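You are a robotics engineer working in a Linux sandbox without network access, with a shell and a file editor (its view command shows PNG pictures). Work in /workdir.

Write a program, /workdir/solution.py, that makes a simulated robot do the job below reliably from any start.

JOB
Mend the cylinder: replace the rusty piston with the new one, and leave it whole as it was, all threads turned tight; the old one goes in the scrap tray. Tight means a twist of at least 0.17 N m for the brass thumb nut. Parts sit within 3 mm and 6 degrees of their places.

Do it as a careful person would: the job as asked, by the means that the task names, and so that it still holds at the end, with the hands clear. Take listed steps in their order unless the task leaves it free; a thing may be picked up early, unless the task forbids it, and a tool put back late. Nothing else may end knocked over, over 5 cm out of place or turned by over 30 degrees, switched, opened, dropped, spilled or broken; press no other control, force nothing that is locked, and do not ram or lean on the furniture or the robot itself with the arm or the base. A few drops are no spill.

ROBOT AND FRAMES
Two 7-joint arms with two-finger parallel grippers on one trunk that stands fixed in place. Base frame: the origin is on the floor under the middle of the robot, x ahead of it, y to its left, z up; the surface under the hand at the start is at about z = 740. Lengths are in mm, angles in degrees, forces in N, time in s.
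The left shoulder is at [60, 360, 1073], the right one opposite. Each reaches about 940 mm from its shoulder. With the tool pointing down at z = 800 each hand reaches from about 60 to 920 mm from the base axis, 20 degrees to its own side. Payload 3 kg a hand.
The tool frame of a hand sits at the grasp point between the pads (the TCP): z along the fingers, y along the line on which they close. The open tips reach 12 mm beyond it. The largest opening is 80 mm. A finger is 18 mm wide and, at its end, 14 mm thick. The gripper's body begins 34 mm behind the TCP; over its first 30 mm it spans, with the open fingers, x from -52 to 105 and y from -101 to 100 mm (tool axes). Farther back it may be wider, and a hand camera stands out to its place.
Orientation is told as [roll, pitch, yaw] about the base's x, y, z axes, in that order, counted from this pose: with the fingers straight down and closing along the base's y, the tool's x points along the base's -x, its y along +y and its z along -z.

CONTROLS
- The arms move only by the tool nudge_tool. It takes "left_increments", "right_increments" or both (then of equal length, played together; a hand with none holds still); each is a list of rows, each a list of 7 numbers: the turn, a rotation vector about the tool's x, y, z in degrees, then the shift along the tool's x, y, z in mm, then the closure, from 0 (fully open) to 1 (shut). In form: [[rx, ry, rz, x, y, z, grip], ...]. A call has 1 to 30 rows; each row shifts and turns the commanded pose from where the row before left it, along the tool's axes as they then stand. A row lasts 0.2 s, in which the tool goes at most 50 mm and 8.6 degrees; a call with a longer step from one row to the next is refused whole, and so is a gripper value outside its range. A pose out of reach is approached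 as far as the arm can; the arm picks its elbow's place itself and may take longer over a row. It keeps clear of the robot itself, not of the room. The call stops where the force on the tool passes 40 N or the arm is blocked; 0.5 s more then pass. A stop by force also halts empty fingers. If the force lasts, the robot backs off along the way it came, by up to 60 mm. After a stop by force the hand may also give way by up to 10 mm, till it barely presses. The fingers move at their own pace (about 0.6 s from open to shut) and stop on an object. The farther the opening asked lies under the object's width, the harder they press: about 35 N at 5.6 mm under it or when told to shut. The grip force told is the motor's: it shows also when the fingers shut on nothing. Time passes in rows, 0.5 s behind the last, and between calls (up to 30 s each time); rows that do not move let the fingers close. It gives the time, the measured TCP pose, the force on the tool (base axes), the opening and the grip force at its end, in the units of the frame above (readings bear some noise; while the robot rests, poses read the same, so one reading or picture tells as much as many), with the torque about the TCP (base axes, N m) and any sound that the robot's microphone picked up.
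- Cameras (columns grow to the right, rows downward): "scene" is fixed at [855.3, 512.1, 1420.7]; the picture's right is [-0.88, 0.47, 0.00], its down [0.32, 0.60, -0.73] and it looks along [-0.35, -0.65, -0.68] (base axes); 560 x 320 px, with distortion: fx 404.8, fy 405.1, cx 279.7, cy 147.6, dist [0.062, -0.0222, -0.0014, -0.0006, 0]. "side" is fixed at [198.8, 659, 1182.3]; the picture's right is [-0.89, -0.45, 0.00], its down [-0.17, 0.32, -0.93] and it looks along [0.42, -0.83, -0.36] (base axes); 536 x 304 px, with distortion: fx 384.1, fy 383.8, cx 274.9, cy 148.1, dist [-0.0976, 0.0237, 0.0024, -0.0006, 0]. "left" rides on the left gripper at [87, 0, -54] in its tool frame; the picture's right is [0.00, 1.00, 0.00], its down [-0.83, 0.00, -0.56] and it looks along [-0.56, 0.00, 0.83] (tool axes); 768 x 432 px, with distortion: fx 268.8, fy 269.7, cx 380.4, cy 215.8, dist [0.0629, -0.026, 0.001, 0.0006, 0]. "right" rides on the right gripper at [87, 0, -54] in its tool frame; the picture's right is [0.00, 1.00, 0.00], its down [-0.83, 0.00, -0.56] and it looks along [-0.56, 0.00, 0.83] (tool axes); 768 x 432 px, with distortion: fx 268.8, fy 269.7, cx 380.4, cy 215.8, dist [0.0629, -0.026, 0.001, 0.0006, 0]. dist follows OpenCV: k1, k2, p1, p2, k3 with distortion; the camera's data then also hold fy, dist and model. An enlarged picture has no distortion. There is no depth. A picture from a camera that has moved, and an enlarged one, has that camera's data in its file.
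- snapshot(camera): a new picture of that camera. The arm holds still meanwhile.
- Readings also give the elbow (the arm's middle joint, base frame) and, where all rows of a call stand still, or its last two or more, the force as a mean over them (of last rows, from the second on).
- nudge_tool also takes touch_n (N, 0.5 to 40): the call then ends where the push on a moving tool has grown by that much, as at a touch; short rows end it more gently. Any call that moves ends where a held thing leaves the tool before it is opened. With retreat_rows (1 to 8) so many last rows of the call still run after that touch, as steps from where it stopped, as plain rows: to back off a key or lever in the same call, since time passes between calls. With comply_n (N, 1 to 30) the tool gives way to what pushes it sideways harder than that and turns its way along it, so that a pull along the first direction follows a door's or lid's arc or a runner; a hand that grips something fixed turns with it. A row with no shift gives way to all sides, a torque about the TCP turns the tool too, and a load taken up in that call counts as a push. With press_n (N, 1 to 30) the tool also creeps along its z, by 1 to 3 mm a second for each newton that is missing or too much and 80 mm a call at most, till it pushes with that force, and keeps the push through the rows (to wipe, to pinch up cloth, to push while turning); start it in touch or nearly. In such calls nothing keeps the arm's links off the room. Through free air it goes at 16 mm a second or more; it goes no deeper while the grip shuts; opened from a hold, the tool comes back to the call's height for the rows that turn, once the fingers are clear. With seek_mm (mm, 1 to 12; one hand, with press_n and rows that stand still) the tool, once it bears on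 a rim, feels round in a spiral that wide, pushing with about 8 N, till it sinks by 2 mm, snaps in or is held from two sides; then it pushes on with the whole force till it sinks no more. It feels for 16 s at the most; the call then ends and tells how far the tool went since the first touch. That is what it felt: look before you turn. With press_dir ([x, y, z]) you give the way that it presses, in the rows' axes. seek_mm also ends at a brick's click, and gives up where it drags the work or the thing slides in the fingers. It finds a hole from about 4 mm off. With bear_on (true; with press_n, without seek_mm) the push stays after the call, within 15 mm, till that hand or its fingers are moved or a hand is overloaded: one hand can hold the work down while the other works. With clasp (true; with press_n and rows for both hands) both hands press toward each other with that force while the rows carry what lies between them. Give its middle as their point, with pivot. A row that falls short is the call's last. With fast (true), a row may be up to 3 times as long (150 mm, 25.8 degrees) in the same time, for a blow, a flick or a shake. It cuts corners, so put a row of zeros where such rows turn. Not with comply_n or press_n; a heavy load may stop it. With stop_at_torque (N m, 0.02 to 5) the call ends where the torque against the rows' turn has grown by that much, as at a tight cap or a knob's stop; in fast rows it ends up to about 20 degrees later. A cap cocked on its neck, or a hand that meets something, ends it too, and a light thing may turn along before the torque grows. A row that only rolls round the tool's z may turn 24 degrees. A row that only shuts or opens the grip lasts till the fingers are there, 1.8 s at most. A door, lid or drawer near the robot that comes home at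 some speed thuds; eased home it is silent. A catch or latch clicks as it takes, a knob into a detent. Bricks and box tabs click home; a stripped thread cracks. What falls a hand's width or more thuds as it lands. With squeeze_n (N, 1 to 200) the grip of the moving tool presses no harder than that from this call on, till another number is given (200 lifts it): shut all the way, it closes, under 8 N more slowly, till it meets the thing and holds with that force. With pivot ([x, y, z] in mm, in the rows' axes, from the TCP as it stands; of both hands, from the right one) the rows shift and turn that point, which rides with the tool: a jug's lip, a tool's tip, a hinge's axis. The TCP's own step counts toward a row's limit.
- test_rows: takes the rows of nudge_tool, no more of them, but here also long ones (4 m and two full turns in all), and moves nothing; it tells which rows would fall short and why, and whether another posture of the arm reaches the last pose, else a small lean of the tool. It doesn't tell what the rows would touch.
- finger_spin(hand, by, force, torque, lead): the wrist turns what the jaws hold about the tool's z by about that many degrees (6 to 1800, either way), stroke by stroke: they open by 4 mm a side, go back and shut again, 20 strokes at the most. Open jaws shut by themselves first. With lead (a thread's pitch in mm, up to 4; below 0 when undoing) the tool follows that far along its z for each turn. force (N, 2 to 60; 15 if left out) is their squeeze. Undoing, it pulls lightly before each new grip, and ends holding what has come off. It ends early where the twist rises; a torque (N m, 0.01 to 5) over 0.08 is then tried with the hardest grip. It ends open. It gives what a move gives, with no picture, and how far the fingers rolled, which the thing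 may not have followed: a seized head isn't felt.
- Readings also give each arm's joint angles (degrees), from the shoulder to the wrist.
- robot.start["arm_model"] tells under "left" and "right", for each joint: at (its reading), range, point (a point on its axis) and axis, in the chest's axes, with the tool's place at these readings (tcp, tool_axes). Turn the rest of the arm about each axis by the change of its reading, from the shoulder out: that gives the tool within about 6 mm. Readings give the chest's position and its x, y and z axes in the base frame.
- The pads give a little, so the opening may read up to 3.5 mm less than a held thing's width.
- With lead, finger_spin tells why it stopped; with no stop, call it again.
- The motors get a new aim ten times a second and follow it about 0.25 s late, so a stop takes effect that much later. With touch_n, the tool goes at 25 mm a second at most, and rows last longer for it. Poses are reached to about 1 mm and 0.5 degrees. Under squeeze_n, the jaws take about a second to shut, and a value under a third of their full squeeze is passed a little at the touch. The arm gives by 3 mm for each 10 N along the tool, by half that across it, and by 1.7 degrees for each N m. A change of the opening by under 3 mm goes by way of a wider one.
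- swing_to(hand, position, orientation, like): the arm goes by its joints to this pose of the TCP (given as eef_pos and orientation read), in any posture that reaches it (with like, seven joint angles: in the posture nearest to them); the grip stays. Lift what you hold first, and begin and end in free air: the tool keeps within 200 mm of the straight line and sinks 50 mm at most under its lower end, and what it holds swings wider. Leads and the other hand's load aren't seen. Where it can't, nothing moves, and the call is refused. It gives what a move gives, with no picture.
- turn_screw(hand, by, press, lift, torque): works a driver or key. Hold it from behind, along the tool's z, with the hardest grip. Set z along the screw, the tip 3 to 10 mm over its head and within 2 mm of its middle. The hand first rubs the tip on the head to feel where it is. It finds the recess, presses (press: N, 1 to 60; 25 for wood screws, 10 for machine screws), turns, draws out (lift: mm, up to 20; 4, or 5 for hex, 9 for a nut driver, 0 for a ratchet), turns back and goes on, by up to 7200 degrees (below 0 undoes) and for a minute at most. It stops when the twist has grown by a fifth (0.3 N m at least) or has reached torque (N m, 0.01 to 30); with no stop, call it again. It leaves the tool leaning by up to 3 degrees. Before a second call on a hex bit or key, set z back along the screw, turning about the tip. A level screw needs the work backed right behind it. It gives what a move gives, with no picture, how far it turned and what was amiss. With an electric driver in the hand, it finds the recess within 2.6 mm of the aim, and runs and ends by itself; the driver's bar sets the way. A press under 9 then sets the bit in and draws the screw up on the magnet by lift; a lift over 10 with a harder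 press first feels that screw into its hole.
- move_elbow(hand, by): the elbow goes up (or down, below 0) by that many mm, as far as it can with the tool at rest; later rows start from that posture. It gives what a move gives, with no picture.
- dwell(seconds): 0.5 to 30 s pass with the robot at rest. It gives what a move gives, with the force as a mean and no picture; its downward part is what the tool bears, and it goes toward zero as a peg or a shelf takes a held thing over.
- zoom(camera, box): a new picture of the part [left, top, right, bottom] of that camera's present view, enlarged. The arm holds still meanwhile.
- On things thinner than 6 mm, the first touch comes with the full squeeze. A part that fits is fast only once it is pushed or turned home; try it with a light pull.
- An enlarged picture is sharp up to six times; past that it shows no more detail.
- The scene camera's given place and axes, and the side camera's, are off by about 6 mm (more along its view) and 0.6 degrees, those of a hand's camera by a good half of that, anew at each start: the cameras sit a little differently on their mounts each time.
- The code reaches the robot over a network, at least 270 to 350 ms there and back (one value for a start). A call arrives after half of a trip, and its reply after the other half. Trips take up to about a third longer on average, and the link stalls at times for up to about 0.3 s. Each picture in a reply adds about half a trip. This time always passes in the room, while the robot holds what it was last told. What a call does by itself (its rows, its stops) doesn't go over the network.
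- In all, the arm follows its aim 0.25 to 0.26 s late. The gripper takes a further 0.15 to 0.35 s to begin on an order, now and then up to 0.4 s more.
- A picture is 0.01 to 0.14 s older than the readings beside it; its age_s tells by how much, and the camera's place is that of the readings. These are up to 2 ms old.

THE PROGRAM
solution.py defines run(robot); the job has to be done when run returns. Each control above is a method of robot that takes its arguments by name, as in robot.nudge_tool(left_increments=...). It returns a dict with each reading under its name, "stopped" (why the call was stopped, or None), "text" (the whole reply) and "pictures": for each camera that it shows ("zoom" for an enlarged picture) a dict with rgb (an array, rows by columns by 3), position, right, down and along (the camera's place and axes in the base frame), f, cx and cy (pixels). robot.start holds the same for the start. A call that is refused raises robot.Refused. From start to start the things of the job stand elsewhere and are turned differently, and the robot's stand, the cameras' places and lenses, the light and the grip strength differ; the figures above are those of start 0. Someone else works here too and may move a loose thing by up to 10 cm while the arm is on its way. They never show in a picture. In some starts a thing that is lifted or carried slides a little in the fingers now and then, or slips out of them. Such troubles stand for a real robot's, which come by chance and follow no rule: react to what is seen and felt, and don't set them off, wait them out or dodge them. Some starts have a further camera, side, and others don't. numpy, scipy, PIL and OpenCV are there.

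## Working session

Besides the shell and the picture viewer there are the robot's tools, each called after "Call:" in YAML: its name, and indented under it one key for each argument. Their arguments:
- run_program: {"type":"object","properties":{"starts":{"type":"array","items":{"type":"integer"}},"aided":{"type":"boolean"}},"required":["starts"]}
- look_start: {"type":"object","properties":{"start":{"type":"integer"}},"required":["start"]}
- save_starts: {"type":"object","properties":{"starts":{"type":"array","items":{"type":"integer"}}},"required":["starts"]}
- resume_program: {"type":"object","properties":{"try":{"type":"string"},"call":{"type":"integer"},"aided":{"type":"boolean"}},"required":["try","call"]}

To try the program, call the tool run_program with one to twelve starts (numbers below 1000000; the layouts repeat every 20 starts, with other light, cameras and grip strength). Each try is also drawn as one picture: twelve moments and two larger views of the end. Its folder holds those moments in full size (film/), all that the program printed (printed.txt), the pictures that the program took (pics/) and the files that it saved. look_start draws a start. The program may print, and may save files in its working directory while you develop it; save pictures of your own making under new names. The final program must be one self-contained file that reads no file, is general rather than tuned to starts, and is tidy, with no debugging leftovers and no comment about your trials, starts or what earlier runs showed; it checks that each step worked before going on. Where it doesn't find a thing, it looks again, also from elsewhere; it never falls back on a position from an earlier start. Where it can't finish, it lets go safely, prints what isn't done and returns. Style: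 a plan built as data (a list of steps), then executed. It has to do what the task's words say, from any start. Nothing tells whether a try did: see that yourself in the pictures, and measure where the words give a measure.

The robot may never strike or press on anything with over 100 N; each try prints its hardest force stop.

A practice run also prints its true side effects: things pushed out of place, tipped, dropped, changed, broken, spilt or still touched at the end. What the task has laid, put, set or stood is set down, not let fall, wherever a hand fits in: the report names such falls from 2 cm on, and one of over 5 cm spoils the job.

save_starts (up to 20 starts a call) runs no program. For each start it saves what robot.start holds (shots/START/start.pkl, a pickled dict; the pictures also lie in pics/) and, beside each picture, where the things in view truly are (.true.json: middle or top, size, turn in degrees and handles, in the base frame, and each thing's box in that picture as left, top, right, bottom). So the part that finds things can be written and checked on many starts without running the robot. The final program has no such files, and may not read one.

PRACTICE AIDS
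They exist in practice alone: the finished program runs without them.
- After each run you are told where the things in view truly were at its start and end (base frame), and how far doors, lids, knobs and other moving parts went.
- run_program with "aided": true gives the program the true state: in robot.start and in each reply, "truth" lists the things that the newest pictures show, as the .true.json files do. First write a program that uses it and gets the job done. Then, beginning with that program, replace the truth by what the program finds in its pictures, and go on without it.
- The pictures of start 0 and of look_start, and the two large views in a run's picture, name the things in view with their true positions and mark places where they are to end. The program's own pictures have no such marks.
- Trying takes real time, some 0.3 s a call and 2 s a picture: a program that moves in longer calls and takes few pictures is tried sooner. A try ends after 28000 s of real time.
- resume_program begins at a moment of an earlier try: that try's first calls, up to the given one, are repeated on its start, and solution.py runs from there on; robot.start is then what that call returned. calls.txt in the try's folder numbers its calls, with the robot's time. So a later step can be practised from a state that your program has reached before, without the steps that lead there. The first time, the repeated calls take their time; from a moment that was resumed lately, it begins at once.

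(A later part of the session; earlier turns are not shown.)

```bash
cd /workdir; cat src/p5.py; cat dev/harness.py; cat build.py
```

```text
# ---------------------------------------------------------------- the work

HOVER = 55.0                # over a thing, for a last look at it
OVERVIEW_HEIGHT = 1010.0
LOOKOUTS = ((420, 0, 1100), (420, 260, 1080), (420, -260, 1080), (560, 120, 1030), (560, -140, 1030), (300, 0, 1100))
CALIBRATION_VIEWS = ((0, 1000, 0), (0, 940, 110), (-65, 915, 0), (65, 915, 0), (0, 940, -110))  # turn, height, aside
TURNING_SQUEEZE, FULL_SQUEEZE = 25.0, 200.0
SNUG_TWIST, TIGHT_TWIST = 0.15, 0.25
MOST_STROKES = 16


class Job:
    """The skills. Each starts from whatever state things are in, so it can be tried again."""

    def __init__(self, robot):
        self.arms = {name: Arm(robot, name) for name in ("left", "right")}
        self.arm = None     # the one at work; the other rests out of its way
        self.bench = Bench()

    # ---- getting about

    def use(self, arm):
        for other in self.arms.values():
            if other is not arm and apart(other.pose, other.rest) > 20:
                other.move(raised(other.pose, max(0, OVERVIEW_HEIGHT - other.pose[2, 3])), other.rest)
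        self.arm = arm

    def nearest_arm(self, pose):
        """The arm at work if it reaches a place with ease, else the nearer one."""
        tool = tool_pose(pose[:3, 3], 0)
        if self.arm and self.arm.overreach(tool) < -30:
            return self.arm
        return min(self.arms.values(), key=lambda arm: arm.overreach(tool))

    def free_height(self, pose):
        arm = self.arm
        load = arm.pose[2, 3] - apply(arm.pose @ arm.grip, [(0, 0, 0)])[0, 2] if arm.held else 0.0
        return self.bench.free_height(pose, load)

    def travel(self, target):
        """Go up, across over everything, and down to a pose."""
        ends = (self.arm.pose, target)
        height = max(map(self.free_height, ends))
        self.arm.move(*[raised(pose, height - pose[2, 3]) for pose in ends if pose[2, 3] < height - 2], target)

    def viewpoint(self, point, turn, height, aside=0.0):
        """A tool pose from which the camera looks at a point, or the nearest one in reach."""
        arm = self.arm
        tool = tool_pose((0, 0, height), arm.heading(frame(point)) + turn)
        camera = tool @ arm.mount
        aim = camera[:3, 3] + camera[:3, 2] * (point[2] - camera[2, 3]) / camera[2, 2]
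        tool[:2, 3] = (point - aim + aside * tool[:3, 1])[:2]
        tool[2, 3] = max(height, self.free_height(tool))
        while arm.overreach(tool) > 0:
            tool[:2, 3] += 0.01 * (arm.shoulder - tool[:3, 3])[:2]
        return tool

    # ---- looking

    def look_round(self, wanted):
        """Look from one place after another until the cylinder and these things have been seen."""
        missing = set(wanted)
        for position in LOOKOUTS:
            tool = tool_pose(position, 0)
            if not (self.arm and self.arm.held):
                self.use(self.nearest_arm(tool))
            self.arm.rise(OVERVIEW_HEIGHT)
            self.arm.move(tool)
            try:
                missing -= set(self.bench.take_in(self.arm.look(), self.arm.held))
            except Setback:
                continue
            if not missing and self.bench.cylinder is not None:
                return
        raise Setback("cannot find " + (", ".join(f"the {thing.name}" for thing in missing) or "the cylinder"))

    def overview(self):
        """Look over the whole mat; gives the loose things in sight."""
        self.travel(self.viewpoint(self.bench.cylinder[:3, 3], 0, OVERVIEW_HEIGHT))
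        return self.bench.take_in(self.arm.look(), self.arm.held)

    def locate(self, thing):
        """From just over a thing's place, make sure that it is there and measure it."""
        bench, kind = self.bench, thing.kind
        before = bench.pose_of(thing)
        if thing.fitted:
            return self.locate_cylinder()
        outline = slab(*COVER_PLATE[:2], COVER_PLATE[2:]) if kind is COVER else kind.hull
        view = self.arm.look(apply(before, outline), 18.0)
        patch = view.patch_of(kind, before, 12.0)
        pose, miss = fit_outline(kind, [(view, patch)], before, (20, 20, 0, 0, 0, 0)) if patch else (None, np.inf)
        if miss < 0.7 and kind is COVER:
            plate = fit_plate(view, COVER_PLATE, pose)
            pose = None if plate is None else upright(pose[:3, 3], yaw_of(plate))
        if miss >= 0.7 or pose is None:
            thing.sure = False
            raise Setback(f"the {thing.name} is not as it was last seen")
        thing.pose = pose

    def locate_cylinder(self):
        bench, before = self.bench, self.bench.cylinder
        view = self.arm.look(apply(before, slab(*BASE_PLATE[:2], BASE_PLATE[2:])), 14.0)
        if not bench.note_cylinder(view, 1.0) or apart(before, bench.cylinder) > 10:
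            self.overview()
            raise Setback("the cylinder is not where it was last seen")

    def examine(self, thing):
        """Measure from three sides how a loose thing stands or lies."""
        kind, seen = thing.kind, []
        self.use(self.nearest_arm(thing.pose))
        middle = apply(thing.pose, kind.middle)
        for turn in (-40, 0, 40):
            self.travel(self.viewpoint(middle, turn, 915))
            view = self.arm.look(middle + slab(25, 25, (-25, 25)), 25.0)
            patch = view.patch_of(kind, upright(middle - kind.middle), 45.0)
            seen += [(view, patch)] * (patch is not None)
        if len(seen) < 2:
            raise Setback(f"the {thing.name} cannot be made out")
        guess = upright(crossing(seen) - kind.middle, yaw_of(thing.pose))
        pose, miss = fit_outline(kind, seen, guess, (20, 20, 20, 0, 0, 0))
        if miss > 0.6:
            pose, miss = fit_tumbled(kind, seen, guess)
        if miss > 1.5:
            raise Setback(f"the {thing.name} cannot be made out")
        if tilt_of(pose) < 5 and abs(pose[2, 3] - MAT_LEVEL) < 2.5:
            pose = upright((*pose[:2, 3], MAT_LEVEL), yaw_of(pose))
        thing.pose, thing.sure = pose, True

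    def see_grip(self):
        """The held thing's pose in the tool's frame, as the camera makes it out."""
        arm, kind = self.arm, self.arm.held.kind
        view = arm.look(apply(arm.pose @ arm.grip_seen, kind.hull), 16.0)
        tool = view.given @ inverse(arm.mount)
        patch = view.patch_of(kind, tool @ arm.grip_seen, 30.0)
        if patch is None:
            view = arm.look()
            patch = view.patch_of(kind, tool @ arm.grip_seen, 90.0)
        if patch is None:
            raise Setback(f"the {arm.held.name} does not show in the fingers")
        for spread in ((0.5, 0.5, 2, 0, 1.5, 0), (3, 0.5, 10, 0, 20, 0)):
            pose, miss = fit_outline(kind, [(view, patch)], tool @ arm.grip_seen, spread, pivot=inverse(arm.grip_seen)[:3, 3])
            if miss < 0.4:
                break
        return inverse(tool) @ pose

    def check_grip(self):
        """Allow for it if the held thing has slid in the fingers."""
        arm = self.arm
        if arm.held.kind is RUSTY_PISTON:
            return
        seen = self.see_grip()
        slide = inverse(arm.grip_seen) @ seen
        shift, turn = np.linalg.norm(slide[:3, 3]), np.linalg.norm(turn_of(slide))
        before, now = (apply(inverse(arm.mount) @ grip, arm.held.kind.middle) for grip in (arm.grip_seen, seen))
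        if np.linalg.norm(np.cross(before, now)) / np.linalg.norm(now) < 0.7 and turn < 3:
            return
        print("SLIDE", slide[:3, 3], turn_of(slide))
        arm.grip, arm.grip_seen = arm.grip @ slide, seen
        if shift > 8 or turn > 8:
            raise Setback(f"the {arm.held.name} slid in the fingers")

    # ---- choosing hand, grip and place

    def goals(self, thing, place):
        bench = self.bench
        if place == "cylinder":
            return [bench.cylinder @ thing.seat]
        if place == "tray":
            return [raised(bench.tray.pose, TRAY_FLOOR)]
        return bench.parking(thing, self.arms.values())

    def best_tool(self, arm, thing, grip, poses, place, wound=False):
        """The cost of the best tool pose that holds a thing at one of these poses, and that tool pose."""
        obstacles = self.bench.obstacles(thing, place == "cylinder")
        any_yaw = thing.kind.is_round or place == "mat"
        best = (np.inf, None)
        for rank, pose in enumerate(poses):
            plain = pose @ inverse(grip)
            easy = arm.middle_yaw(plain) + ROLL_STROKE / 2 if wound else arm.heading(plain)
            for turn in (easy - yaw_of(plain) + np.arange(-180, 180, 20) if any_yaw else [0]):
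                tool = pose @ frame(turn=(0, 0, turn)) @ inverse(grip)
                yaw = nearest_angle(yaw_of(tool), arm.middle_yaw(tool))
                cost = 0.05 * rank + abs(yaw - easy) / 120
                if cost >= best[0] or abs(yaw - arm.middle_yaw(tool)) > ROLL_STROKE / 2 + 6:
                    continue
                if max(arm.overreach(tool), arm.overreach(raised(tool, 2 * HOVER))) > 0:
                    continue
                room = self.bench.clearance(tool, thing.kind.opening, obstacles)
                if room > 3:
                    best = min(best, (cost + max(0, 25 - room) / 10, tool), key=lambda option: option[0])
        return best

    def best_grip(self, thing, place):
        """The arm, grip and tool pose with which a thing is best taken to a place; None if no hand can."""
        kind, options = thing.kind, []
        goals = self.goals(thing, place)
        for arm, lean, yaw in product(self.arms.values(), kind.leans, (0,) if kind.is_round else (0, 180)):
            grip = inverse(tool_pose((0, 0, kind.grip_height), yaw, lean))
            taking, tool = self.best_tool(arm, thing, grip, [self.bench.pose_of(thing)],
                                          "cylinder" if thing.fitted else "as it lies")
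            if tool is not None:
                cost = taking + self.best_tool(arm, thing, grip, goals, place)[0] + abs(lean) / 12
                options.append((cost + 1.0 * (arm is not self.arm) + max(0, arm.overreach(tool) + 50) / 40,
                                arm, grip, tool))
        cost, *choice = min(options, key=lambda option: option[0], default=(np.inf,))
        return choice if np.isfinite(cost) else None

    # ---- handling

    def reach_for(self, thing, arm, tool):
        """Bring the open jaws round a thing."""
        self.use(arm)
        before = self.bench.pose_of(thing)
        if abs(arm.opening - thing.kind.opening) > 1.5:
            arm.set_jaws(thing.kind.opening)
        self.travel(raised(tool, HOVER))
        self.locate(thing)
        arm.approach(self.bench.pose_of(thing) @ inverse(before) @ tool)

    def take(self, thing, place):
        """Get a thing into a hand that can bring it to a place."""
        if self.arm.held is thing:
            return
        if thing not in self.overview() and not thing.fitted:
            self.look_round([thing])
        if not thing.fitted and not thing.sure:
            self.examine(thing)
        if not thing.fitted and tilt_of(thing.pose) > 8:
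            self.stand_up(thing)
        choice = self.best_grip(thing, place)
        if choice is None and place != "mat":
            self.take(thing, "mat")
            self.set_down("mat")
            choice = self.best_grip(thing, place)
        if choice is None:
            raise Setback(f"no hand can bring the {thing.name} to the {place}")
        arm, grip, tool = choice
        self.reach_for(thing, arm, tool)
        if thing.fitted and thing.kind is NUT:
            self.unscrew(thing)
        else:
            arm.set_jaws(0, squeeze_n=FULL_SQUEEZE)
            self.check_width(thing)
            grip = self.centred(grip, thing)
        thing.pose = arm.pose @ grip
        arm.held, arm.grip, arm.grip_seen = thing, grip, grip
        if thing.kind is not RUSTY_PISTON:
            arm.grip_seen = self.see_grip()
        self.lift_out(thing)

    def centred(self, grip, thing):
        """A planned grip, corrected for where the hand really was; the pads centre the thing between them."""
        grip = grip.copy()
        grip[[0, 2], 3] = (inverse(self.arm.pose) @ self.bench.pose_of(thing))[[0, 2], 3]
        return grip

    def check_width(self, thing):
        if abs(self.arm.opening - thing.kind.width) > 2.5:
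            thing.sure = False
            raise Setback(f"the fingers missed the {thing.name}")

    def lift_out(self, thing):
        arm = self.arm
        clear = thing.entry + 6 - thing.backed_off if thing.fitted else 6.0
        thing.fitted, thing.backed_off = False, 0.0
        if arm.creep(raised(arm.pose, clear), 9.0, 3.0):
            arm.play([arm.row()])
            thing.fitted = clear > 6
            self.release()
            raise Setback(f"the {thing.name} does not come away")

    def release(self):
        arm = self.arm
        thing, arm.held = arm.held, None
        thing.pose = arm.pose @ arm.grip
        arm.set_jaws(thing.kind.opening)

    def carry(self, place, height):
        """Bring the held thing over a place; gives the pose that it is to have there."""
        arm, thing = self.arm, self.arm.held
        _, tool = self.best_tool(arm, thing, arm.grip, self.goals(thing, place), place,
                                 wound=thing.kind is NUT and place == "cylinder")
        if tool is None:
            raise Setback(f"the {arm.name} hand cannot bring the {thing.name} to the {place}")
        self.travel(raised(tool, height - (tool @ arm.grip)[2, 3]))
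        return tool @ arm.grip

    def set_down(self, place):
        """Stand the held thing on the mat or in the tray."""
        arm, thing, bench = self.arm, self.arm.held, self.bench
        goal = self.carry(place, MAT_LEVEL + HOVER)
        if place == "tray" and not (bench.note_thing(arm.look(), bench.tray) and bench.in_tray(goal, 40)):
            self.overview()
            raise Setback("the tray is not where it was last seen")
        self.check_grip()
        tool = goal @ inverse(arm.grip)
        touched = arm.creep(raised(tool, 6), 4.0, 4.0) or arm.creep(raised(tool, -8), 3.0, 1.5)
        if not touched or arm.pose[2, 3] - tool[2, 3] > (22 if place == "tray" else 5):
            raise Setback(f"the {thing.name} did not touch down where it should")
        self.release()
        thing.pose, thing.sure = upright((*thing.pose[:2, 3], goal[2, 3]), yaw_of(thing.pose)), True
        arm.rise(arm.pose[2, 3] + HOVER)

    def insert(self):
        """Lower the held thing into its place on the cylinder; a nut comes to rest on the start of its thread."""
        arm, thing, bench = self.arm, self.arm.held, self.bench
        seat = inverse(bench.cylinder) @ self.carry("cylinder", MAT_LEVEL + ROD_TOP + 18)
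        self.locate_cylinder()
        self.check_grip()
        rest = THREAD_LENGTH if thing.kind is NUT else 0.0
        tool = bench.cylinder @ seat @ inverse(arm.grip)
        arm.approach(raised(tool, thing.entry + 4))
        for attempt in range(3):
            if attempt:
                arm.play([arm.row()] * 3, press_n=8.0, seek_mm=4.0, press_dir=list(-arm.pose[2, :3]))
            else:
                arm.creep(raised(arm.pose, tool[2, 3] + rest - 4 - arm.pose[2, 3]), 5.0, 1.5)
            if arm.pose[2, 3] < tool[2, 3] + rest + 2.5:
                break
        else:
            arm.rise(tool[2, 3] + thing.entry + 10)
            raise Setback(f"the {thing.name} does not go into its place")
        thing.fitted, thing.backed_off, arm.held = True, rest, None

    # ---- turning a nut

    def wind_up(self, nut, way, sink=0.0):
        """Open the jaws, roll back for a new stroke and centre on the nut."""
        arm = self.arm
        arm.play([arm.row(shift=(0, 0, sink))] + arm.jaw_rows(NUT.opening)
                 + arm.roll_rows(-way * arm.roll_room(-way)))
        arm.approach(tool_pose(apply(self.bench.pose_of(nut), (0, 0, NUT.grip_height)), yaw_of(arm.pose)))

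    def unscrew(self, nut):
        """Turn a nut back, stroke by stroke, until a light pull shows that it is free."""
        arm = self.arm
        for stroke in range(MOST_STROKES):
            self.wind_up(nut, -1, 2.0 if stroke else 0.0)
            angle = arm.roll_room(-1)
            arm.play(arm.jaw_rows(0) + arm.roll_rows(-angle) + [arm.row(shift=(0, 0, -2.8))] + [arm.row()] * 3,
                     squeeze_n=TURNING_SQUEEZE)
            self.check_width(nut)
            nut.backed_off = min(THREAD_LENGTH, nut.backed_off + THREAD_PITCH * angle / 360)
            if arm.force[2] > -2:
                arm.play([arm.row(shift=(0, 0, -1.5))] + [arm.row()] * 3)
                if arm.force[2] > -2:
                    return
        raise Setback(f"the {nut.name} does not come off")

    def screw_down(self, nut, gripped):
        """Turn a nut down, stroke by stroke, until it is snug."""
        arm = self.arm
        for stroke in range(MOST_STROKES):
            if stroke or not gripped:
                self.wind_up(nut, 1)
            angle = arm.roll_room(1)
            stopped = arm.play(arm.jaw_rows(0) + [arm.row(shift=(0, 0, 1.0))] + arm.roll_rows(angle),
                               squeeze_n=TURNING_SQUEEZE, stop_at_torque=SNUG_TWIST)
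            self.check_width(nut)
            nut.backed_off = max(0.0, nut.backed_off - THREAD_PITCH * angle / 360)
            if stopped:
                break
        arm.set_jaws(NUT.opening)
        arm.rise(arm.pose[2, 3] + HOVER)

    def measure_height(self, nut):
        """Measure from over a nut how far up its thread it is."""
        before = self.bench.pose_of(nut)
        view = self.arm.look(apply(before, NUT.hull), 14.0)
        patch = view.patch_of(NUT, before, 10.0)
        if patch is None:
            nut.fitted, nut.pose, nut.sure = False, before, False
            raise Setback(f"the {nut.name} is not on its stud")
        pose, _ = fit_outline(NUT, [(view, patch)], before, (0.2, 0.2, 10, 0, 0, 0))
        nut.backed_off += pose[2, 3] - before[2, 3]

    def reach_for_fitted(self, nut):
        arm = self.nearest_arm(self.bench.pose_of(nut))
        top = frame(apply(self.bench.pose_of(nut), (0, 0, NUT.grip_height)))
        self.reach_for(nut, arm, tool_pose(top[:3, 3], arm.heading(top)))

    def stand_up(self, thing):
        raise Setback(f"the {thing.name} has fallen over")

    # ---- the steps

    def survey(self):
        self.look_round([self.bench.tray, self.bench.things["new piston"]])

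    def calibrate(self):
        """Find how the hand cameras really sit, and the cylinder's exact place, from views of the two nuts."""
        bench, seen, miss = self.bench, [], np.inf
        for arm in sorted(self.arms.values(), key=lambda arm: arm is not self.arm):
            self.use(arm)
            for turn, height, aside in CALIBRATION_VIEWS:
                self.travel(self.viewpoint(apply(bench.cylinder, (0, 0, NUT_SEAT + 10)), turn, height, aside))
                view = arm.look(np.concatenate([apply(bench.pose_of(nut), NUT.hull) for nut in bench.nuts]), 20.0)
                patches = [(view.patch_of(NUT, bench.pose_of(nut), 18.0), nut) for nut in bench.nuts]
                seen += [(arm.name, view, patch, nut) for patch, nut in patches if patch]
                if len(seen) >= 2:
                    corrections, bench.cylinder, miss = fit_cameras(seen, bench.cylinder)
                    for name, correction in corrections.items():
                        self.arms[name].correction = correction
        if len(seen) < 12 or miss > 0.35:
            for arm in self.arms.values():
                arm.correction = np.eye(4)
            self.overview()
            raise Setback("the views of the nuts do not agree")

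    def set_aside(self, name):
        thing = self.bench.things[name]
        self.take(thing, "mat")
        self.set_down("mat")
        self.locate(thing)

    def scrap(self, name):
        bench, thing = self.bench, self.bench.things[name]
        self.take(thing, "tray")
        self.set_down("tray")
        if self.arm.look(apply(thing.pose, thing.kind.hull), 30.0).patch_of(thing.kind, thing.pose, 20.0) is None:
            thing.sure = False
            raise Setback(f"the {name} does not show in the tray")

    def fit(self, name):
        thing = self.bench.things[name]
        self.take(thing, "cylinder")
        self.insert()
        self.arm.set_jaws(thing.kind.opening)
        self.arm.rise(self.free_height(self.arm.pose))

    def screw_on(self, name):
        nut = self.bench.things[name]
        gripped = not nut.fitted
        if gripped:
            self.take(nut, "cylinder")
            self.insert()
        else:
            self.reach_for_fitted(nut)
        self.screw_down(nut, gripped)
        self.measure_height(nut)
        if nut.backed_off > 1.5:
            raise Setback(f"the {name} stopped short of the cover")
        nut.backed_off = 0.0

    def tighten(self, name):
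        nut = self.bench.things[name]
        self.reach_for_fitted(nut)
        arm = self.arm
        arm.set_jaws(0, squeeze_n=FULL_SQUEEZE)
        self.check_width(nut)
        stopped = arm.play(arm.roll_rows(60, 2.0), stop_at_torque=TIGHT_TWIST)
        arm.set_jaws(NUT.opening)
        arm.rise(arm.pose[2, 3] + HOVER)
        if not stopped:
            raise Setback(f"the {name} is not tight yet")

    def stand_clear(self):
        self.use(None)

    def recover(self):
        """After a setback: open fingers that hold nothing loose, and get up out of the way."""
        arm = self.arm
        if arm is None or self.bench.mat is None:
            return
        if not arm.held and arm.closure > 0.99:
            arm.set_jaws(min(80.0, arm.opening + 9))
        arm.rise(self.free_height(arm.pose))

    def give_up(self):
        """Put down whatever is held and take the hands away."""
        for action in (self.recover, lambda: self.arm and self.arm.held and self.set_down("mat"), self.stand_clear):
            try:
                action()
            except Exception as trouble:
                print(f"While stopping: {trouble}")


@dataclass(frozen=True)
class Step:
    words: str
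    skill: callable
    subjects: tuple = ()


PLAN = [
    Step("find the cylinder, the new piston and the tray", Job.survey),
    Step("calibrate the hand cameras", Job.calibrate),
    Step("take off the first nut", Job.set_aside, ("first nut",)),
    Step("take off the second nut", Job.set_aside, ("second nut",)),
    Step("take off the cover", Job.set_aside, ("cover",)),
    Step("put the rusty piston in the tray", Job.scrap, ("rusty piston",)),
    Step("fit the new piston", Job.fit, ("new piston",)),
    Step("fit the cover", Job.fit, ("cover",)),
    Step("screw on the first nut", Job.screw_on, ("first nut",)),
    Step("screw on the second nut", Job.screw_on, ("second nut",)),
    Step("tighten the first nut", Job.tighten, ("first nut",)),
    Step("tighten the second nut", Job.tighten, ("second nut",)),
    Step("take the hands away", Job.stand_clear),
]
ATTEMPTS = 6


def carry_out(job, step, refused):
    """Try a step until it works; gives whether it did."""
    for attempt in range(ATTEMPTS):
        try:
            if attempt:
                job.recover()
            step.skill(job, *step.subjects)
            return True
        except (Setback, refused) as setback:
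            print(f"Setback while trying to {step.words}: {setback}.")
    return False


def run(robot):
    job = Job(robot)
    for index, step in enumerate(PLAN):
        if not carry_out(job, step, robot.Refused):
            job.give_up()
            print("Not done: " + "; ".join(later.words for later in PLAN[index:]) + ".")
            return
    print("The cylinder is mended.")


# ================================================================ development harness (not part of the final program)
import pickle as _pk, base64 as _b64, zlib as _zl, traceback as _tb
np.set_printoptions(precision=2, suppress=True, linewidth=200)
_OPT = {}


def _p(pose):
    return "None" if pose is None else f"{pose[:3, 3]} yaw {yaw_of(pose):.2f} tilt {min(tilt_of(pose), 999):.1f}"


class _Spy:
    def __init__(self, robot, count):
        self._r, self.count, self.start, self.Refused = robot, count, robot.start, robot.Refused
        self.truth, self.pics = {}, []

    def __getattr__(self, name):
        def call(**k):
            self.count += 1
            d = getattr(self._r, name)(**k)
            hand = next((h for h in ("left", "right") if f"{h}_increments" in k), None)
            if hand:
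                o = {a: b for a, b in k.items() if "incr" not in a}
                g = lambda key: d.get(f"{hand}_{key}")
                print(f"  #{self.count} t{d['time']} {hand[0]} n{len(k[hand + '_increments'])} {o or ''} p{g('eef_pos')} o{g('orientation')} "
                      f"F{g('mean force') or g('ft_force')} Tz{g('wrist_torque')[2]} op{g('opening')} j7 {g('joint angles')[6]}"
                      + (f" STOP {d['stopped'].replace('the force on the tool changed by as much as was asked', 'TOUCH').split('; the commanded')[0][:260]}" if d["stopped"] else ""))
                if "seek_mm" in k or _OPT.get("text"):
                    print("     TEXT", d["text"][:500].replace("\n", " | "))
            else:
                print(f"  #{self.count} {name} {k}")
                for pic in d.get("pictures", {}).values():
                    self.pics.append((self.count, k.get("camera"), pic))
            for t in d.get("truth") or []:
                if "centre" in t:
                    key = (t["name"], tuple(t["centre"]), t["tilt"], t["yaw"])
                    if not hand and key not in self.truth:
                        self.truth[key] = 1
                        print("     TRUTH", *key)
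            return d
        return call


def _dump(job):
    b = job.bench
    return dict(arm=job.arm and job.arm.name,
                arms={n: {**{k: v for k, v in a.__dict__.items() if k not in ("robot", "lens", "held")},
                          "lens": a.lens.__dict__, "held": a.held and a.held.name} for n, a in job.arms.items()},
                things={n: {k: v for k, v in t.__dict__.items() if k in ("fitted", "backed_off", "pose", "sure")} for n, t in b.things.items()},
                bench={k: v for k, v in b.__dict__.items() if k not in ("things", "nuts", "tray")})


def _load(state, robot):
    job = Job.__new__(Job)
    job.bench, job.arms = Bench(), {}
    job.bench.__dict__.update(state["bench"])
    for n, t in state["things"].items():
        job.bench.things[n].__dict__.update(t)
    for n, d in state["arms"].items():
        a = job.arms[n] = Arm.__new__(Arm)
        a.__dict__.update(d)
        a.lens = Lens.__new__(Lens)
        a.lens.__dict__.update(d["lens"])
        a.robot, a.held = robot, d["held"] and job.bench.things[d["held"]]
    job.arm = state["arm"] and job.arms[state["arm"]]
    return job


def _trace(owner, name, show):
    inner = owner[name] if isinstance(owner, dict) else getattr(owner, name)

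    def outer(*a, **k):
        r = inner(*a, **k)
        print(f"     {name}:", show(r, *a))
        return r
    owner.__setitem__(name, outer) if isinstance(owner, dict) else setattr(owner, name, outer)


_trace(globals(), "fit_cameras", lambda r, seen, c: f"n{len(seen)} " + " ".join(f"{k} {v[:3, 3]} {turn_of(v)}" for k, v in r[0].items()) + f" cyl {_p(r[1])} miss {r[2]:.2f}")
_trace(globals(), "fit_plate", lambda r, v, pl, g, *a: f"{pl[0]} {_p(r)}" + ("" if r is None else f" d {r[:2, 3] - g[:2, 3]} {yaw_of(r) - yaw_of(g):.2f}"))
_trace(globals(), "fit_outline", lambda r, kind, seen, g, *a: f"{kind.colour} n{len(seen)} {_p(r[0])} miss {r[1]:.2f} d {r[0][:3, 3] - g[:3, 3]}")
_trace(Job, "see_grip", lambda r, job: f"{r[:3, 3]} vs grip {job.arm.grip[:3, 3]} turn {turn_of(inverse(job.arm.grip) @ r)}")
_trace(Job, "best_grip", lambda r, job, t, pl: r and f"{t.name} -> {pl}: {r[0].name} {_p(r[2])}")
_trace(Job, "carry", lambda r, job, *a: _p(r))


def run(robot):
    first, count = 0, 0
    if "state" in _OPT:
        first, count, state = _pk.loads(_zl.decompress(_b64.b64decode(_OPT["state"])))
    spy = _Spy(robot, count)
    job = _load(state, spy) if "state" in _OPT else Job(spy)
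    try:
        if "before" in _OPT:
            _OPT["before"](job)
        for index, step in list(enumerate(PLAN))[first:_OPT.get("until")]:
            if index in _OPT.get("skip", ()):
                continue
            print(f"STEP {index} at call {spy.count}: {step.words}")
            _pk.dump((index, spy.count, _dump(job)), open(f"state_{index}.pkl", "wb"))
            if not carry_out(job, step, robot.Refused):
                job.give_up()
                print("Not done from", step.words)
                return
        _pk.dump((index + 1, spy.count, _dump(job)), open(f"state_{index + 1}.pkl", "wb"))
        if "after" in _OPT:
            _OPT["after"](job)
        print("FINISHED at call", spy.count)
    except Exception:
        print(_tb.format_exc())
    finally:
        _pk.dump(spy.pics, open("pics.pkl", "wb"))
"""python3 build.py [final] [from=RUN:STEP] [until=N] [extra=dev/x.py] [skip=1,2]"""
import sys,glob,pickle,base64,zlib
a=dict((x.split('=')+[1])[:2] for x in sys.argv[1:])
s=''.join(open(f).read() for f in sorted(glob.glob('src/p*.py')))
if 'final' not in a:
    s+=open('dev/harness.py').read()
    if 'from' in a:
        r,i=a['from'].split(':'); f=glob.glob(f'runs/{r}*/state_{i}.pkl')[0]; raw=open(f,'rb').read()
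        s+=f'_OPT["state"]={base64.b64encode(zlib.compress(raw))!r}\n'; print(f,'call',pickle.loads(raw)[1])
    if 'until' in a: s+=f'_OPT["until"]={a["until"]}\n'
    if 'skip' in a: s+=f'_OPT["skip"]=[{a["skip"]}]\n'
    if 'extra' in a: s+=open(a['extra']).read()
compile(s,'solution.py','exec'); open('solution.py','w').write(s); print(len(s.splitlines()),'lines')
```

```bash
cd /workdir; python3 build.py; nproc; free -g
```

```text
1396 lines
2
               total        used        free      shared  buff/cache   available
Mem:               3           0           3           0           0           3
Swap:              0           0           0
```

Call:
run_program:
  starts: [0,21,22,23]
  aided: true

```text
start 0: the program ran to its end; ended at 671 s after 279 calls; force stops 0; side effects: none; picture: runs/010_start0/film.png
truly, at the start (base frame, mm): demonstration cylinder middle [517.0, 32.0, 805.0], turned -100.0 degrees; new piston middle [601.0, 180.0, 799.0], turned 34.0 degrees; cylinder cover middle [517.0, 32.0, 841.0], turned -100.0 degrees; brass thumb nut middle [525.0, 75.0, 855.0], turned -100.0 degrees; brass thumb nut middle [510.0, -11.0, 855.0], turned -100.0 degrees; rusty piston middle [517.0, 32.0, 833.0], turned -100.0 degrees; scrap tray top [628.0, -216.0, 756.0], turned 93.0 degrees; scrap tray middle [628.0, -216.0, 767.0], turned -87.0 degrees; cylinder service board middle [555.0, 31.0, 746.0], turned -87.0 degrees
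truly, at the end (base frame, mm): demonstration cylinder middle [517.0, 32.0, 805.0], turned -100.0 degrees; new piston middle [517.0, 32.0, 833.0], turned 37.0 degrees; cylinder cover middle [517.0, 32.0, 843.0], turned -101.0 degrees; brass thumb nut middle [525.0, 75.0, 861.0], turned 6.0 degrees; brass thumb nut middle [509.0, -11.0, 854.0], turned -133.0 degrees; rusty piston middle [619.0, -214.0, 803.0], turned -126.0 degrees; scrap tray top [628.0, -216.0, 756.0], turned 93.0 degrees
.0
  #264 zoom {'camera': 'left', 'box': [186, 39, 460, 270]}
     fit_plate: 80.0 [516.83  31.31 752.  ] yaw 79.88 tilt 0.0 d [-0.51 -0.25] -0.17
  #265 t643.8 l n12 {'touch_n': 6.0} p[524.8, 75.3, 869.0] o[-0.1, -0.2, -31.2] F[-0.4, 0.3, 0.2] Tz0.01 op32.7 j7 1.4
  #266 t646.0 l n7  p[524.8, 75.3, 868.6] o[-0.3, -0.1, 67.9] F[1.2, -0.1, 0.6] Tz-0.01 op32.7 j7 95.1
  #267 t648.0 l n15 {'squeeze_n': 25.0, 'stop_at_torque': 0.15} p[524.3, 74.2, 868.8] o[-0.1, -0.2, 62.3] F[-1.0, -0.6, 0.7] Tz0.08 op23.7 j7 90.2 STOP stopped in row 4 (left hand): the torque grew by the amount asked
  #268 t649.7 l n1  p[524.8, 75.1, 868.7] o[-0.1, -0.1, 62.2] F[-0.05, -0.33, 0.01] Tz0.01 op33.1 j7 89.9
  #269 t651.1 l n3  p[524.3, 74.0, 924.0] o[-0.1, -0.1, 62.2] F[-0.3, 0.1, -0.3] Tz-0.02 op33.1 j7 91.6
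  #270 zoom {'camera': 'left', 'box': [328, 173, 431, 278]}
     TRUTH brass thumb nut (525.0, 75.0, 861.0) 0 16.0
     fit_outline: brass n1 [524.94  74.88 853.21] yaw 80.04 tilt 0.0 miss 0.07 d [-0.   -0.01  0.7 ]
Setback while trying to screw on the second nut: the second nut stopped short of the cover.
  #271 t655.0 l n12  p[525.5, 76.3, 923.4] o[0.0, -0.1, -31.6] F[-0.3, -0.5, 0.5] Tz0.02 op33.1 j7 -0.4
  #272 zoom {'camera': 'left', 'box': [184, 38, 459, 270]}
     fit_plate: 80.0 [517.05  31.19 752.  ] yaw 79.89 tilt 0.0 d [-0.28 -0.37] -0.15
  #273 t658.8 l n12 {'touch_n': 6.0} p[525.0, 75.3, 869.3] o[0.0, -0.1, -31.3] F[-0.2, -0.1, -0.8] Tz-0.01 op33.1 j7 0.0
  #274 t661.0 l n7  p[524.7, 74.2, 868.4] o[-0.2, 0.1, 67.7] F[-0.1, -0.3, 0.4] Tz0.01 op33.1 j7 92.3
  #275 t663.5 l n15 {'squeeze_n': 25.0, 'stop_at_torque': 0.15} p[524.3, 74.5, 868.7] o[0.0, 0.0, 50.9] F[-0.9, 0.8, 2.1] Tz0.06 op24.0 j7 77.0 STOP stopped in row 5 (left hand): the torque grew by the amount asked
  #276 t664.7 l n1  p[524.3, 74.6, 868.6] o[0.0, 0.0, 50.8] F[-0.08, 0.08, 0.18] Tz0.02 op32.8 j7 76.8
  #277 t666.1 l n3  p[524.5, 74.0, 922.4] o[0.0, 0.0, 50.8] F[-0.6, -0.6, 0.3] Tz0.0 op32.8 j7 79.0
  #278 zoom {'camera': 'left', 'box': [328, 174, 432, 280]}
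     TRUTH brass thumb nut (525.0, 75.0, 861.0) 0 6.0
     TRUTH brass thumb nut (509.0, -11.0, 854.0) 0 -133.0
     fit_outline: brass n1 [524.99  74.85 853.03] yaw 80.04 tilt 0.0 miss 0.08 d [ 0.04 -0.05  0.63]
Setback while trying to screw on the second nut: the second nut stopped short of the cover.
  #279 t671.0 l n17  p[353.3, 482.7, 1097.7] o[-0.2, 0.1, -0.4] F[0.0, -0.2, -1.0] Tz0.0 op32.8 j7 7.4
Not done from screw on the second nut

start 21: the program ran to its end; ended at 735 s after 303 calls; force stops 0; side effects: none; picture: runs/010_start21/film.png
truly, at the start (base frame, mm): demonstration cylinder middle [665.0, 10.0, 805.0], turned -65.0 degrees; new piston middle [843.0, 146.0, 799.0], turned -16.0 degrees; cylinder cover middle [665.0, 10.0, 841.0], turned -65.0 degrees; brass thumb nut middle [646.0, 49.0, 855.0], turned -65.0 degrees; brass thumb nut middle [683.0, -30.0, 855.0], turned -65.0 degrees; rusty piston middle [665.0, 10.0, 833.0], turned -65.0 degrees; scrap tray top [757.0, -242.0, 756.0], turned 89.0 degrees; cylinder service board middle [701.0, 9.0, 746.0], turned -91.0 degrees; scrap tray middle [757.0, -242.0, 767.0], turned -91.0 degrees; cylinder leaflet middle [1007.0, 87.0, 873.0], turned -90.0 degrees
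truly, at the end (base frame, mm): demonstration cylinder middle [664.0, 10.0, 805.0], turned -65.0 degrees; new piston middle [664.0, 9.0, 833.0], turned -34.0 degrees; cylinder cover middle [664.0, 10.0, 843.0], turned -65.0 degrees; brass thumb nut middle [645.0, 49.0, 861.0], turned 70.0 degrees; brass thumb nut middle [683.0, -30.0, 855.0], turned -62.0 degrees; rusty piston middle [753.0, -244.0, 803.0], turned -87.0 degrees; scrap tray top [757.0, -242.0, 756.0], turned 89.0 degrees
 6.0} p[645.5, 48.2, 869.1] o[-0.2, 0.0, -27.8] F[-0.3, 0.3, -0.6] Tz-0.01 op32.7 j7 1.8
  #288 t705.4 l n1 {'touch_n': 6.0} p[645.1, 49.4, 869.4] o[-0.3, -0.1, -28.3] F[0.7, 0.1, 1.1] Tz0.01 op32.7 j7 1.2
  #289 t707.7 l n7  p[644.7, 49.7, 868.9] o[0.0, 0.2, 71.7] F[0.9, -0.2, 0.8] Tz-0.03 op32.7 j7 92.5
  #290 t708.8 l n1 {'touch_n': 6.0} p[646.1, 48.7, 869.2] o[0.0, 0.2, 71.1] F[-0.1, -0.7, -0.7] Tz-0.01 op32.7 j7 92.1
  #291 t711.2 l n15 {'squeeze_n': 25.0, 'stop_at_torque': 0.15} p[645.5, 49.2, 869.3] o[0.2, -0.2, 63.7] F[-1.9, 1.1, 0.9] Tz0.09 op23.9 j7 85.8 STOP stopped in row 4 (left hand): the torque grew by the amount asked
  #292 t712.6 l n1  p[645.5, 49.3, 869.3] o[0.2, -0.2, 63.6] F[-0.26, -0.1, -0.32] Tz-0.03 op32.7 j7 85.7
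  #293 t714.1 l n3  p[645.3, 50.3, 923.8] o[0.2, -0.2, 63.6] F[-0.2, 0.2, -0.1] Tz-0.03 op32.7 j7 86.5
  #294 zoom {'camera': 'left', 'box': [321, 170, 428, 279]}
     TRUTH brass thumb nut (645.0, 49.0, 861.0) 0 79.0
     fit_outline: brass n1 [645.76  49.31 853.83] yaw 115.43 tilt 0.0 miss 0.07 d [ 0.08 -0.05  0.71]
Setback while trying to screw on the second nut: the second nut stopped short of the cover.
  #295 t718.1 l n12  p[645.4, 48.5, 923.6] o[0.3, 0.0, -28.1] F[0.0, 0.3, 0.5] Tz0.06 op32.7 j7 1.2
  #296 zoom {'camera': 'left', 'box': [229, 43, 483, 293]}
     fit_plate: 80.0 [664.74   8.87 752.  ] yaw 115.45 tilt 0.0 d [ 0.16 -0.76] 0.03
  #297 t721.9 l n12 {'touch_n': 6.0} p[646.0, 49.0, 868.4] o[-0.2, 0.1, -27.8] F[-0.1, -0.6, -0.4] Tz-0.06 op32.7 j7 1.1
  #298 t724.3 l n7  p[645.8, 48.9, 868.4] o[-0.1, 0.4, 71.3] F[-0.7, -0.9, 0.2] Tz0.03 op32.7 j7 91.6
  #299 t726.7 l n15 {'squeeze_n': 25.0, 'stop_at_torque': 0.15} p[645.1, 48.9, 867.9] o[0.1, 0.3, 55.5] F[-1.0, -0.8, 0.0] Tz0.07 op24.1 j7 77.3 STOP stopped in row 4 (left hand): the torque grew by the amount asked
  #300 t728.2 l n1  p[645.1, 48.9, 867.9] o[0.1, 0.3, 55.0] F[0.01, -0.07, -0.17] Tz-0.01 op32.7 j7 76.9
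  #301 t729.6 l n3  p[645.0, 48.8, 923.2] o[0.1, 0.3, 55.1] F[1.3, -0.4, -0.2] Tz-0.01 op32.7 j7 77.9
  #302 zoom {'camera': 'left', 'box': [323, 174, 429, 282]}
     TRUTH brass thumb nut (645.0, 49.0, 861.0) 0 70.0
     fit_outline: brass n1 [645.74  49.31 853.91] yaw 115.43 tilt 0.0 miss 0.07 d [ 0.06 -0.05  0.88]
Setback while trying to screw on the second nut: the second nut stopped short of the cover.
  #303 t735.3 l n20  p[349.8, 480.4, 1098.7] o[0.0, 0.0, -0.1] F[0.3, 0.1, -0.4] Tz-0.04 op32.7 j7 2.8
Not done from screw on the second nut

start 22: the program ran to its end; ended at 728 s after 291 calls; force stops 0; side effects: none; picture: runs/010_start22/film.png
truly, at the start (base frame, mm): demonstration cylinder middle [650.0, 0.0, 805.0], turned -123.0 degrees; new piston middle [678.0, 280.0, 799.0], turned -33.0 degrees; cylinder cover middle [650.0, 0.0, 841.0], turned -123.0 degrees; brass thumb nut middle [674.0, 37.0, 855.0], turned -123.0 degrees; brass thumb nut middle [626.0, -37.0, 855.0], turned -123.0 degrees; rusty piston middle [650.0, 0.0, 833.0], turned -123.0 degrees; scrap tray top [713.0, -235.0, 756.0], turned 91.0 degrees; scrap tray middle [713.0, -235.0, 767.0], turned -89.0 degrees; cylinder service board middle [649.0, 14.0, 746.0], turned -89.0 degrees
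truly, at the end (base frame, mm): demonstration cylinder middle [650.0, 0.0, 805.0], turned -123.0 degrees; new piston middle [649.0, 0.0, 833.0], turned -58.0 degrees; cylinder cover middle [649.0, 0.0, 843.0], turned -123.0 degrees; brass thumb nut middle [673.0, 37.0, 861.0], turned 128.0 degrees; brass thumb nut middle [626.0, -37.0, 854.0], turned -104.0 degrees; rusty piston middle [713.0, -237.0, 803.0], turned -143.0 degrees; scrap tray top [713.0, -235.0, 756.0], turned 91.0 degrees
h_n': 6.0} p[673.8, 36.9, 869.3] o[-0.1, -0.1, -27.7] F[-0.3, -0.4, -0.8] Tz0.02 op32.9 j7 8.8
  #276 t698.0 l n7  p[674.2, 38.0, 869.0] o[-0.2, -0.1, 71.9] F[0.0, 0.0, -0.3] Tz0.0 op32.9 j7 100.1
  #277 t699.1 l n1 {'touch_n': 6.0} p[672.8, 36.4, 869.0] o[-0.2, -0.2, 71.3] F[0.7, 0.1, -0.2] Tz0.02 op32.9 j7 99.9
  #278 t701.7 l n15 {'squeeze_n': 25.0, 'stop_at_torque': 0.15} p[673.0, 36.3, 869.2] o[0.0, -0.1, 58.2] F[0.4, 0.8, -0.4] Tz0.02 op24.0 j7 87.6 STOP stopped in row 4 (left hand): the torque grew by the amount asked
  #279 t703.2 l n1  p[673.0, 36.2, 869.2] o[0.0, -0.1, 58.1] F[-0.2, 0.14, -0.19] Tz0.03 op32.7 j7 87.5
  #280 t704.9 l n3  p[672.8, 37.8, 923.1] o[0.0, -0.1, 58.1] F[0.1, 0.8, 0.1] Tz0.01 op32.7 j7 87.2
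  #281 zoom {'camera': 'left', 'box': [330, 173, 433, 278]}
     TRUTH brass thumb nut (673.0, 37.0, 861.0) 0 133.0
     fit_outline: brass n1 [673.5   36.71 853.6 ] yaw 57.24 tilt 0.0 miss 0.63 d [-0.14  0.09  0.71]
Setback while trying to screw on the second nut: the second nut stopped short of the cover.
  #282 t708.6 l n11  p[674.5, 34.0, 923.5] o[-0.1, 0.1, -28.2] F[0.2, 0.5, 0.3] Tz0.02 op32.7 j7 6.7
  #283 zoom {'camera': 'left', 'box': [190, 36, 465, 238]}
     fit_plate: 80.0 [649.91  -0.37 752.  ] yaw 57.36 tilt 0.0 d [0.07 0.  ] 0.11
  #284 t712.4 l n11 {'touch_n': 6.0} p[673.2, 37.7, 869.4] o[-0.2, 0.1, -27.3] F[-0.7, -0.1, 0.1] Tz-0.01 op32.7 j7 8.0
  #285 t713.6 l n1 {'touch_n': 6.0} p[673.1, 36.7, 868.4] o[0.1, -0.3, -27.9] F[-0.4, 1.0, -0.4] Tz-0.06 op32.7 j7 7.9
  #286 t715.8 l n7  p[673.8, 36.7, 867.8] o[-0.3, 0.0, 71.5] F[-0.5, -0.2, 0.1] Tz0.0 op32.7 j7 98.7
  #287 t718.4 l n15 {'squeeze_n': 25.0, 'stop_at_torque': 0.15} p[672.2, 35.7, 867.5] o[0.0, -0.5, 52.6] F[-0.7, -0.8, 0.7] Tz0.08 op24.0 j7 82.0 STOP stopped in row 4 (left hand): the torque grew by the amount asked
  #288 t719.9 l n1  p[672.2, 35.6, 867.5] o[0.0, -0.5, 52.5] F[-0.03, 0.11, -0.28] Tz0.01 op33.0 j7 81.8
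  #289 t721.4 l n3  p[671.7, 35.8, 921.6] o[0.0, -0.5, 52.5] F[0.4, 0.3, -0.1] Tz0.03 op33.0 j7 81.6
  #290 zoom {'camera': 'left', 'box': [330, 178, 433, 282]}
     TRUTH brass thumb nut (673.0, 37.0, 861.0) 0 128.0
     fit_outline: brass n1 [673.48  36.74 853.69] yaw 57.24 tilt 0.0 miss 0.41 d [-0.16  0.11  0.89]
Setback while trying to screw on the second nut: the second nut stopped short of the cover.
  #291 t727.9 l n20  p[353.0, 480.0, 1101.8] o[-0.1, 0.2, -0.1] F[-0.7, 0.3, -0.5] Tz0.0 op33.0 j7 -6.0
Not done from screw on the second nut

start 23: the program ran to its end; ended at 701 s after 297 calls; force stops 0; side effects: none; picture: runs/010_start23/film.png
truly, at the start (base frame, mm): demonstration cylinder middle [488.0, 65.0, 805.0], turned -89.0 degrees; new piston middle [607.0, 26.0, 799.0], turned 174.0 degrees; cylinder cover middle [488.0, 65.0, 841.0], turned -89.0 degrees; brass thumb nut middle [487.0, 109.0, 855.0], turned -89.0 degrees; brass thumb nut middle [488.0, 21.0, 855.0], turned -89.0 degrees; rusty piston middle [488.0, 65.0, 833.0], turned -89.0 degrees; scrap tray top [565.0, -270.0, 756.0], turned 91.0 degrees; scrap tray middle [565.0, -270.0, 767.0], turned -89.0 degrees; cylinder leaflet middle [817.0, 206.0, 873.0], turned -90.0 degrees
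truly, at the end (base frame, mm): demonstration cylinder middle [488.0, 65.0, 805.0], turned -90.0 degrees; new piston middle [488.0, 64.0, 833.0], turned -136.0 degrees; cylinder cover middle [488.0, 65.0, 843.0], turned -90.0 degrees; brass thumb nut middle [488.0, 109.0, 861.0], turned -19.0 degrees; brass thumb nut middle [488.0, 21.0, 854.0], turned -89.0 degrees; rusty piston middle [564.0, -272.0, 803.0], turned -124.0 degrees; scrap tray top [565.0, -270.0, 756.0], turned 91.0 degrees
[0.5, -0.5, -0.3] Tz0.02 op32.9 j7 -159.3
  #283 t669.9 r n15 {'squeeze_n': 25.0, 'stop_at_torque': 0.15} p[487.7, 109.1, 870.0] o[0.0, 0.1, -125.0] F[-0.2, 1.4, 0.4] Tz0.05 op23.8 j7 -157.4 STOP stopped in row 4 (right hand): the torque grew by the amount asked
  #284 t671.3 r n1  p[487.8, 109.1, 870.0] o[0.1, 0.1, -125.1] F[-0.22, 0.07, -0.24] Tz-0.01 op32.7 j7 -157.3
  #285 t672.7 r n3  p[488.0, 109.3, 925.5] o[0.0, 0.1, -125.1] F[-0.5, 0.2, -0.5] Tz-0.01 op32.7 j7 -159.6
  #286 zoom {'camera': 'right', 'box': [334, 173, 438, 278]}
     TRUTH cylinder cover (488.0, 65.0, 843.0) 5 -90.0
     TRUTH brass thumb nut (487.0, 109.0, 861.0) 0 -17.0
     fit_outline: brass n1 [487.98 108.59 855.01] yaw 90.62 tilt 0.0 miss 0.05 d [-0.04  0.03  0.36]
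Setback while trying to screw on the second nut: the second nut stopped short of the cover.
  #287 t678.9 r n24  p[487.8, 109.5, 925.3] o[0.1, 0.1, 47.2] F[-0.8, -0.3, 0.1] Tz-0.01 op32.7 j7 12.9
  #288 zoom {'camera': 'right', 'box': [177, 0, 492, 247]}
     fit_plate: 80.0 [488.84  64.98 752.  ] yaw 90.57 tilt 0.0 d [0.35 0.42] -0.05
  #289 t682.7 r n12 {'touch_n': 6.0} p[488.5, 107.7, 869.2] o[0.0, -0.3, 48.0] F[1.0, 0.2, 0.1] Tz-0.04 op32.7 j7 14.4
  #290 t683.8 r n1 {'touch_n': 6.0} p[487.6, 108.1, 870.7] o[-0.4, 0.4, 47.4] F[0.5, 0.4, 1.0] Tz-0.02 op32.7 j7 15.1
  #291 t686.7 r n10  p[487.9, 108.1, 870.0] o[0.2, -0.3, -123.2] F[-0.3, 0.2, -0.5] Tz-0.03 op32.7 j7 -158.5
  #292 t689.0 r n15 {'squeeze_n': 25.0, 'stop_at_torque': 0.15} p[487.4, 108.6, 870.1] o[0.1, -0.2, -124.1] F[-1.0, -1.5, -0.2] Tz-0.01 op24.0 j7 -157.9 STOP stopped in row 4 (right hand): the torque grew by the amount asked
  #293 t690.4 r n1  p[487.4, 108.6, 870.1] o[0.1, -0.2, -124.0] F[-0.17, -0.45, 0.13] Tz0.01 op32.9 j7 -157.9
  #294 t691.9 r n3  p[487.7, 108.2, 925.1] o[0.1, -0.2, -124.1] F[-0.8, -1.4, -1.0] Tz-0.01 op32.9 j7 -160.1
  #295 zoom {'camera': 'right', 'box': [333, 170, 438, 277]}
     TRUTH demonstration cylinder (488.0, 65.0, 805.0) 0 -90.0
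     TRUTH brass thumb nut (488.0, 109.0, 861.0) 0 -19.0
     fit_outline: brass n1 [488.   108.57 854.84] yaw 90.62 tilt 0.0 miss 0.03 d [-0.02  0.01  0.63]
Setback while trying to screw on the second nut: the second nut stopped short of the cover.
  #296 t699.3 r n30  p[368.7, -401.7, 1087.8] o[0.0, 0.1, 31.4] F[0.3, -0.1, 0.9] Tz0.03 op32.9 j7 -6.6
  #297 t700.9 r n4  p[350.9, -479.2, 1101.1] o[0.1, 0.2, 0.2] F[0.3, 0.0, 0.7] Tz-0.04 op32.9 j7 17.1
Not done from screw on the second nut
```

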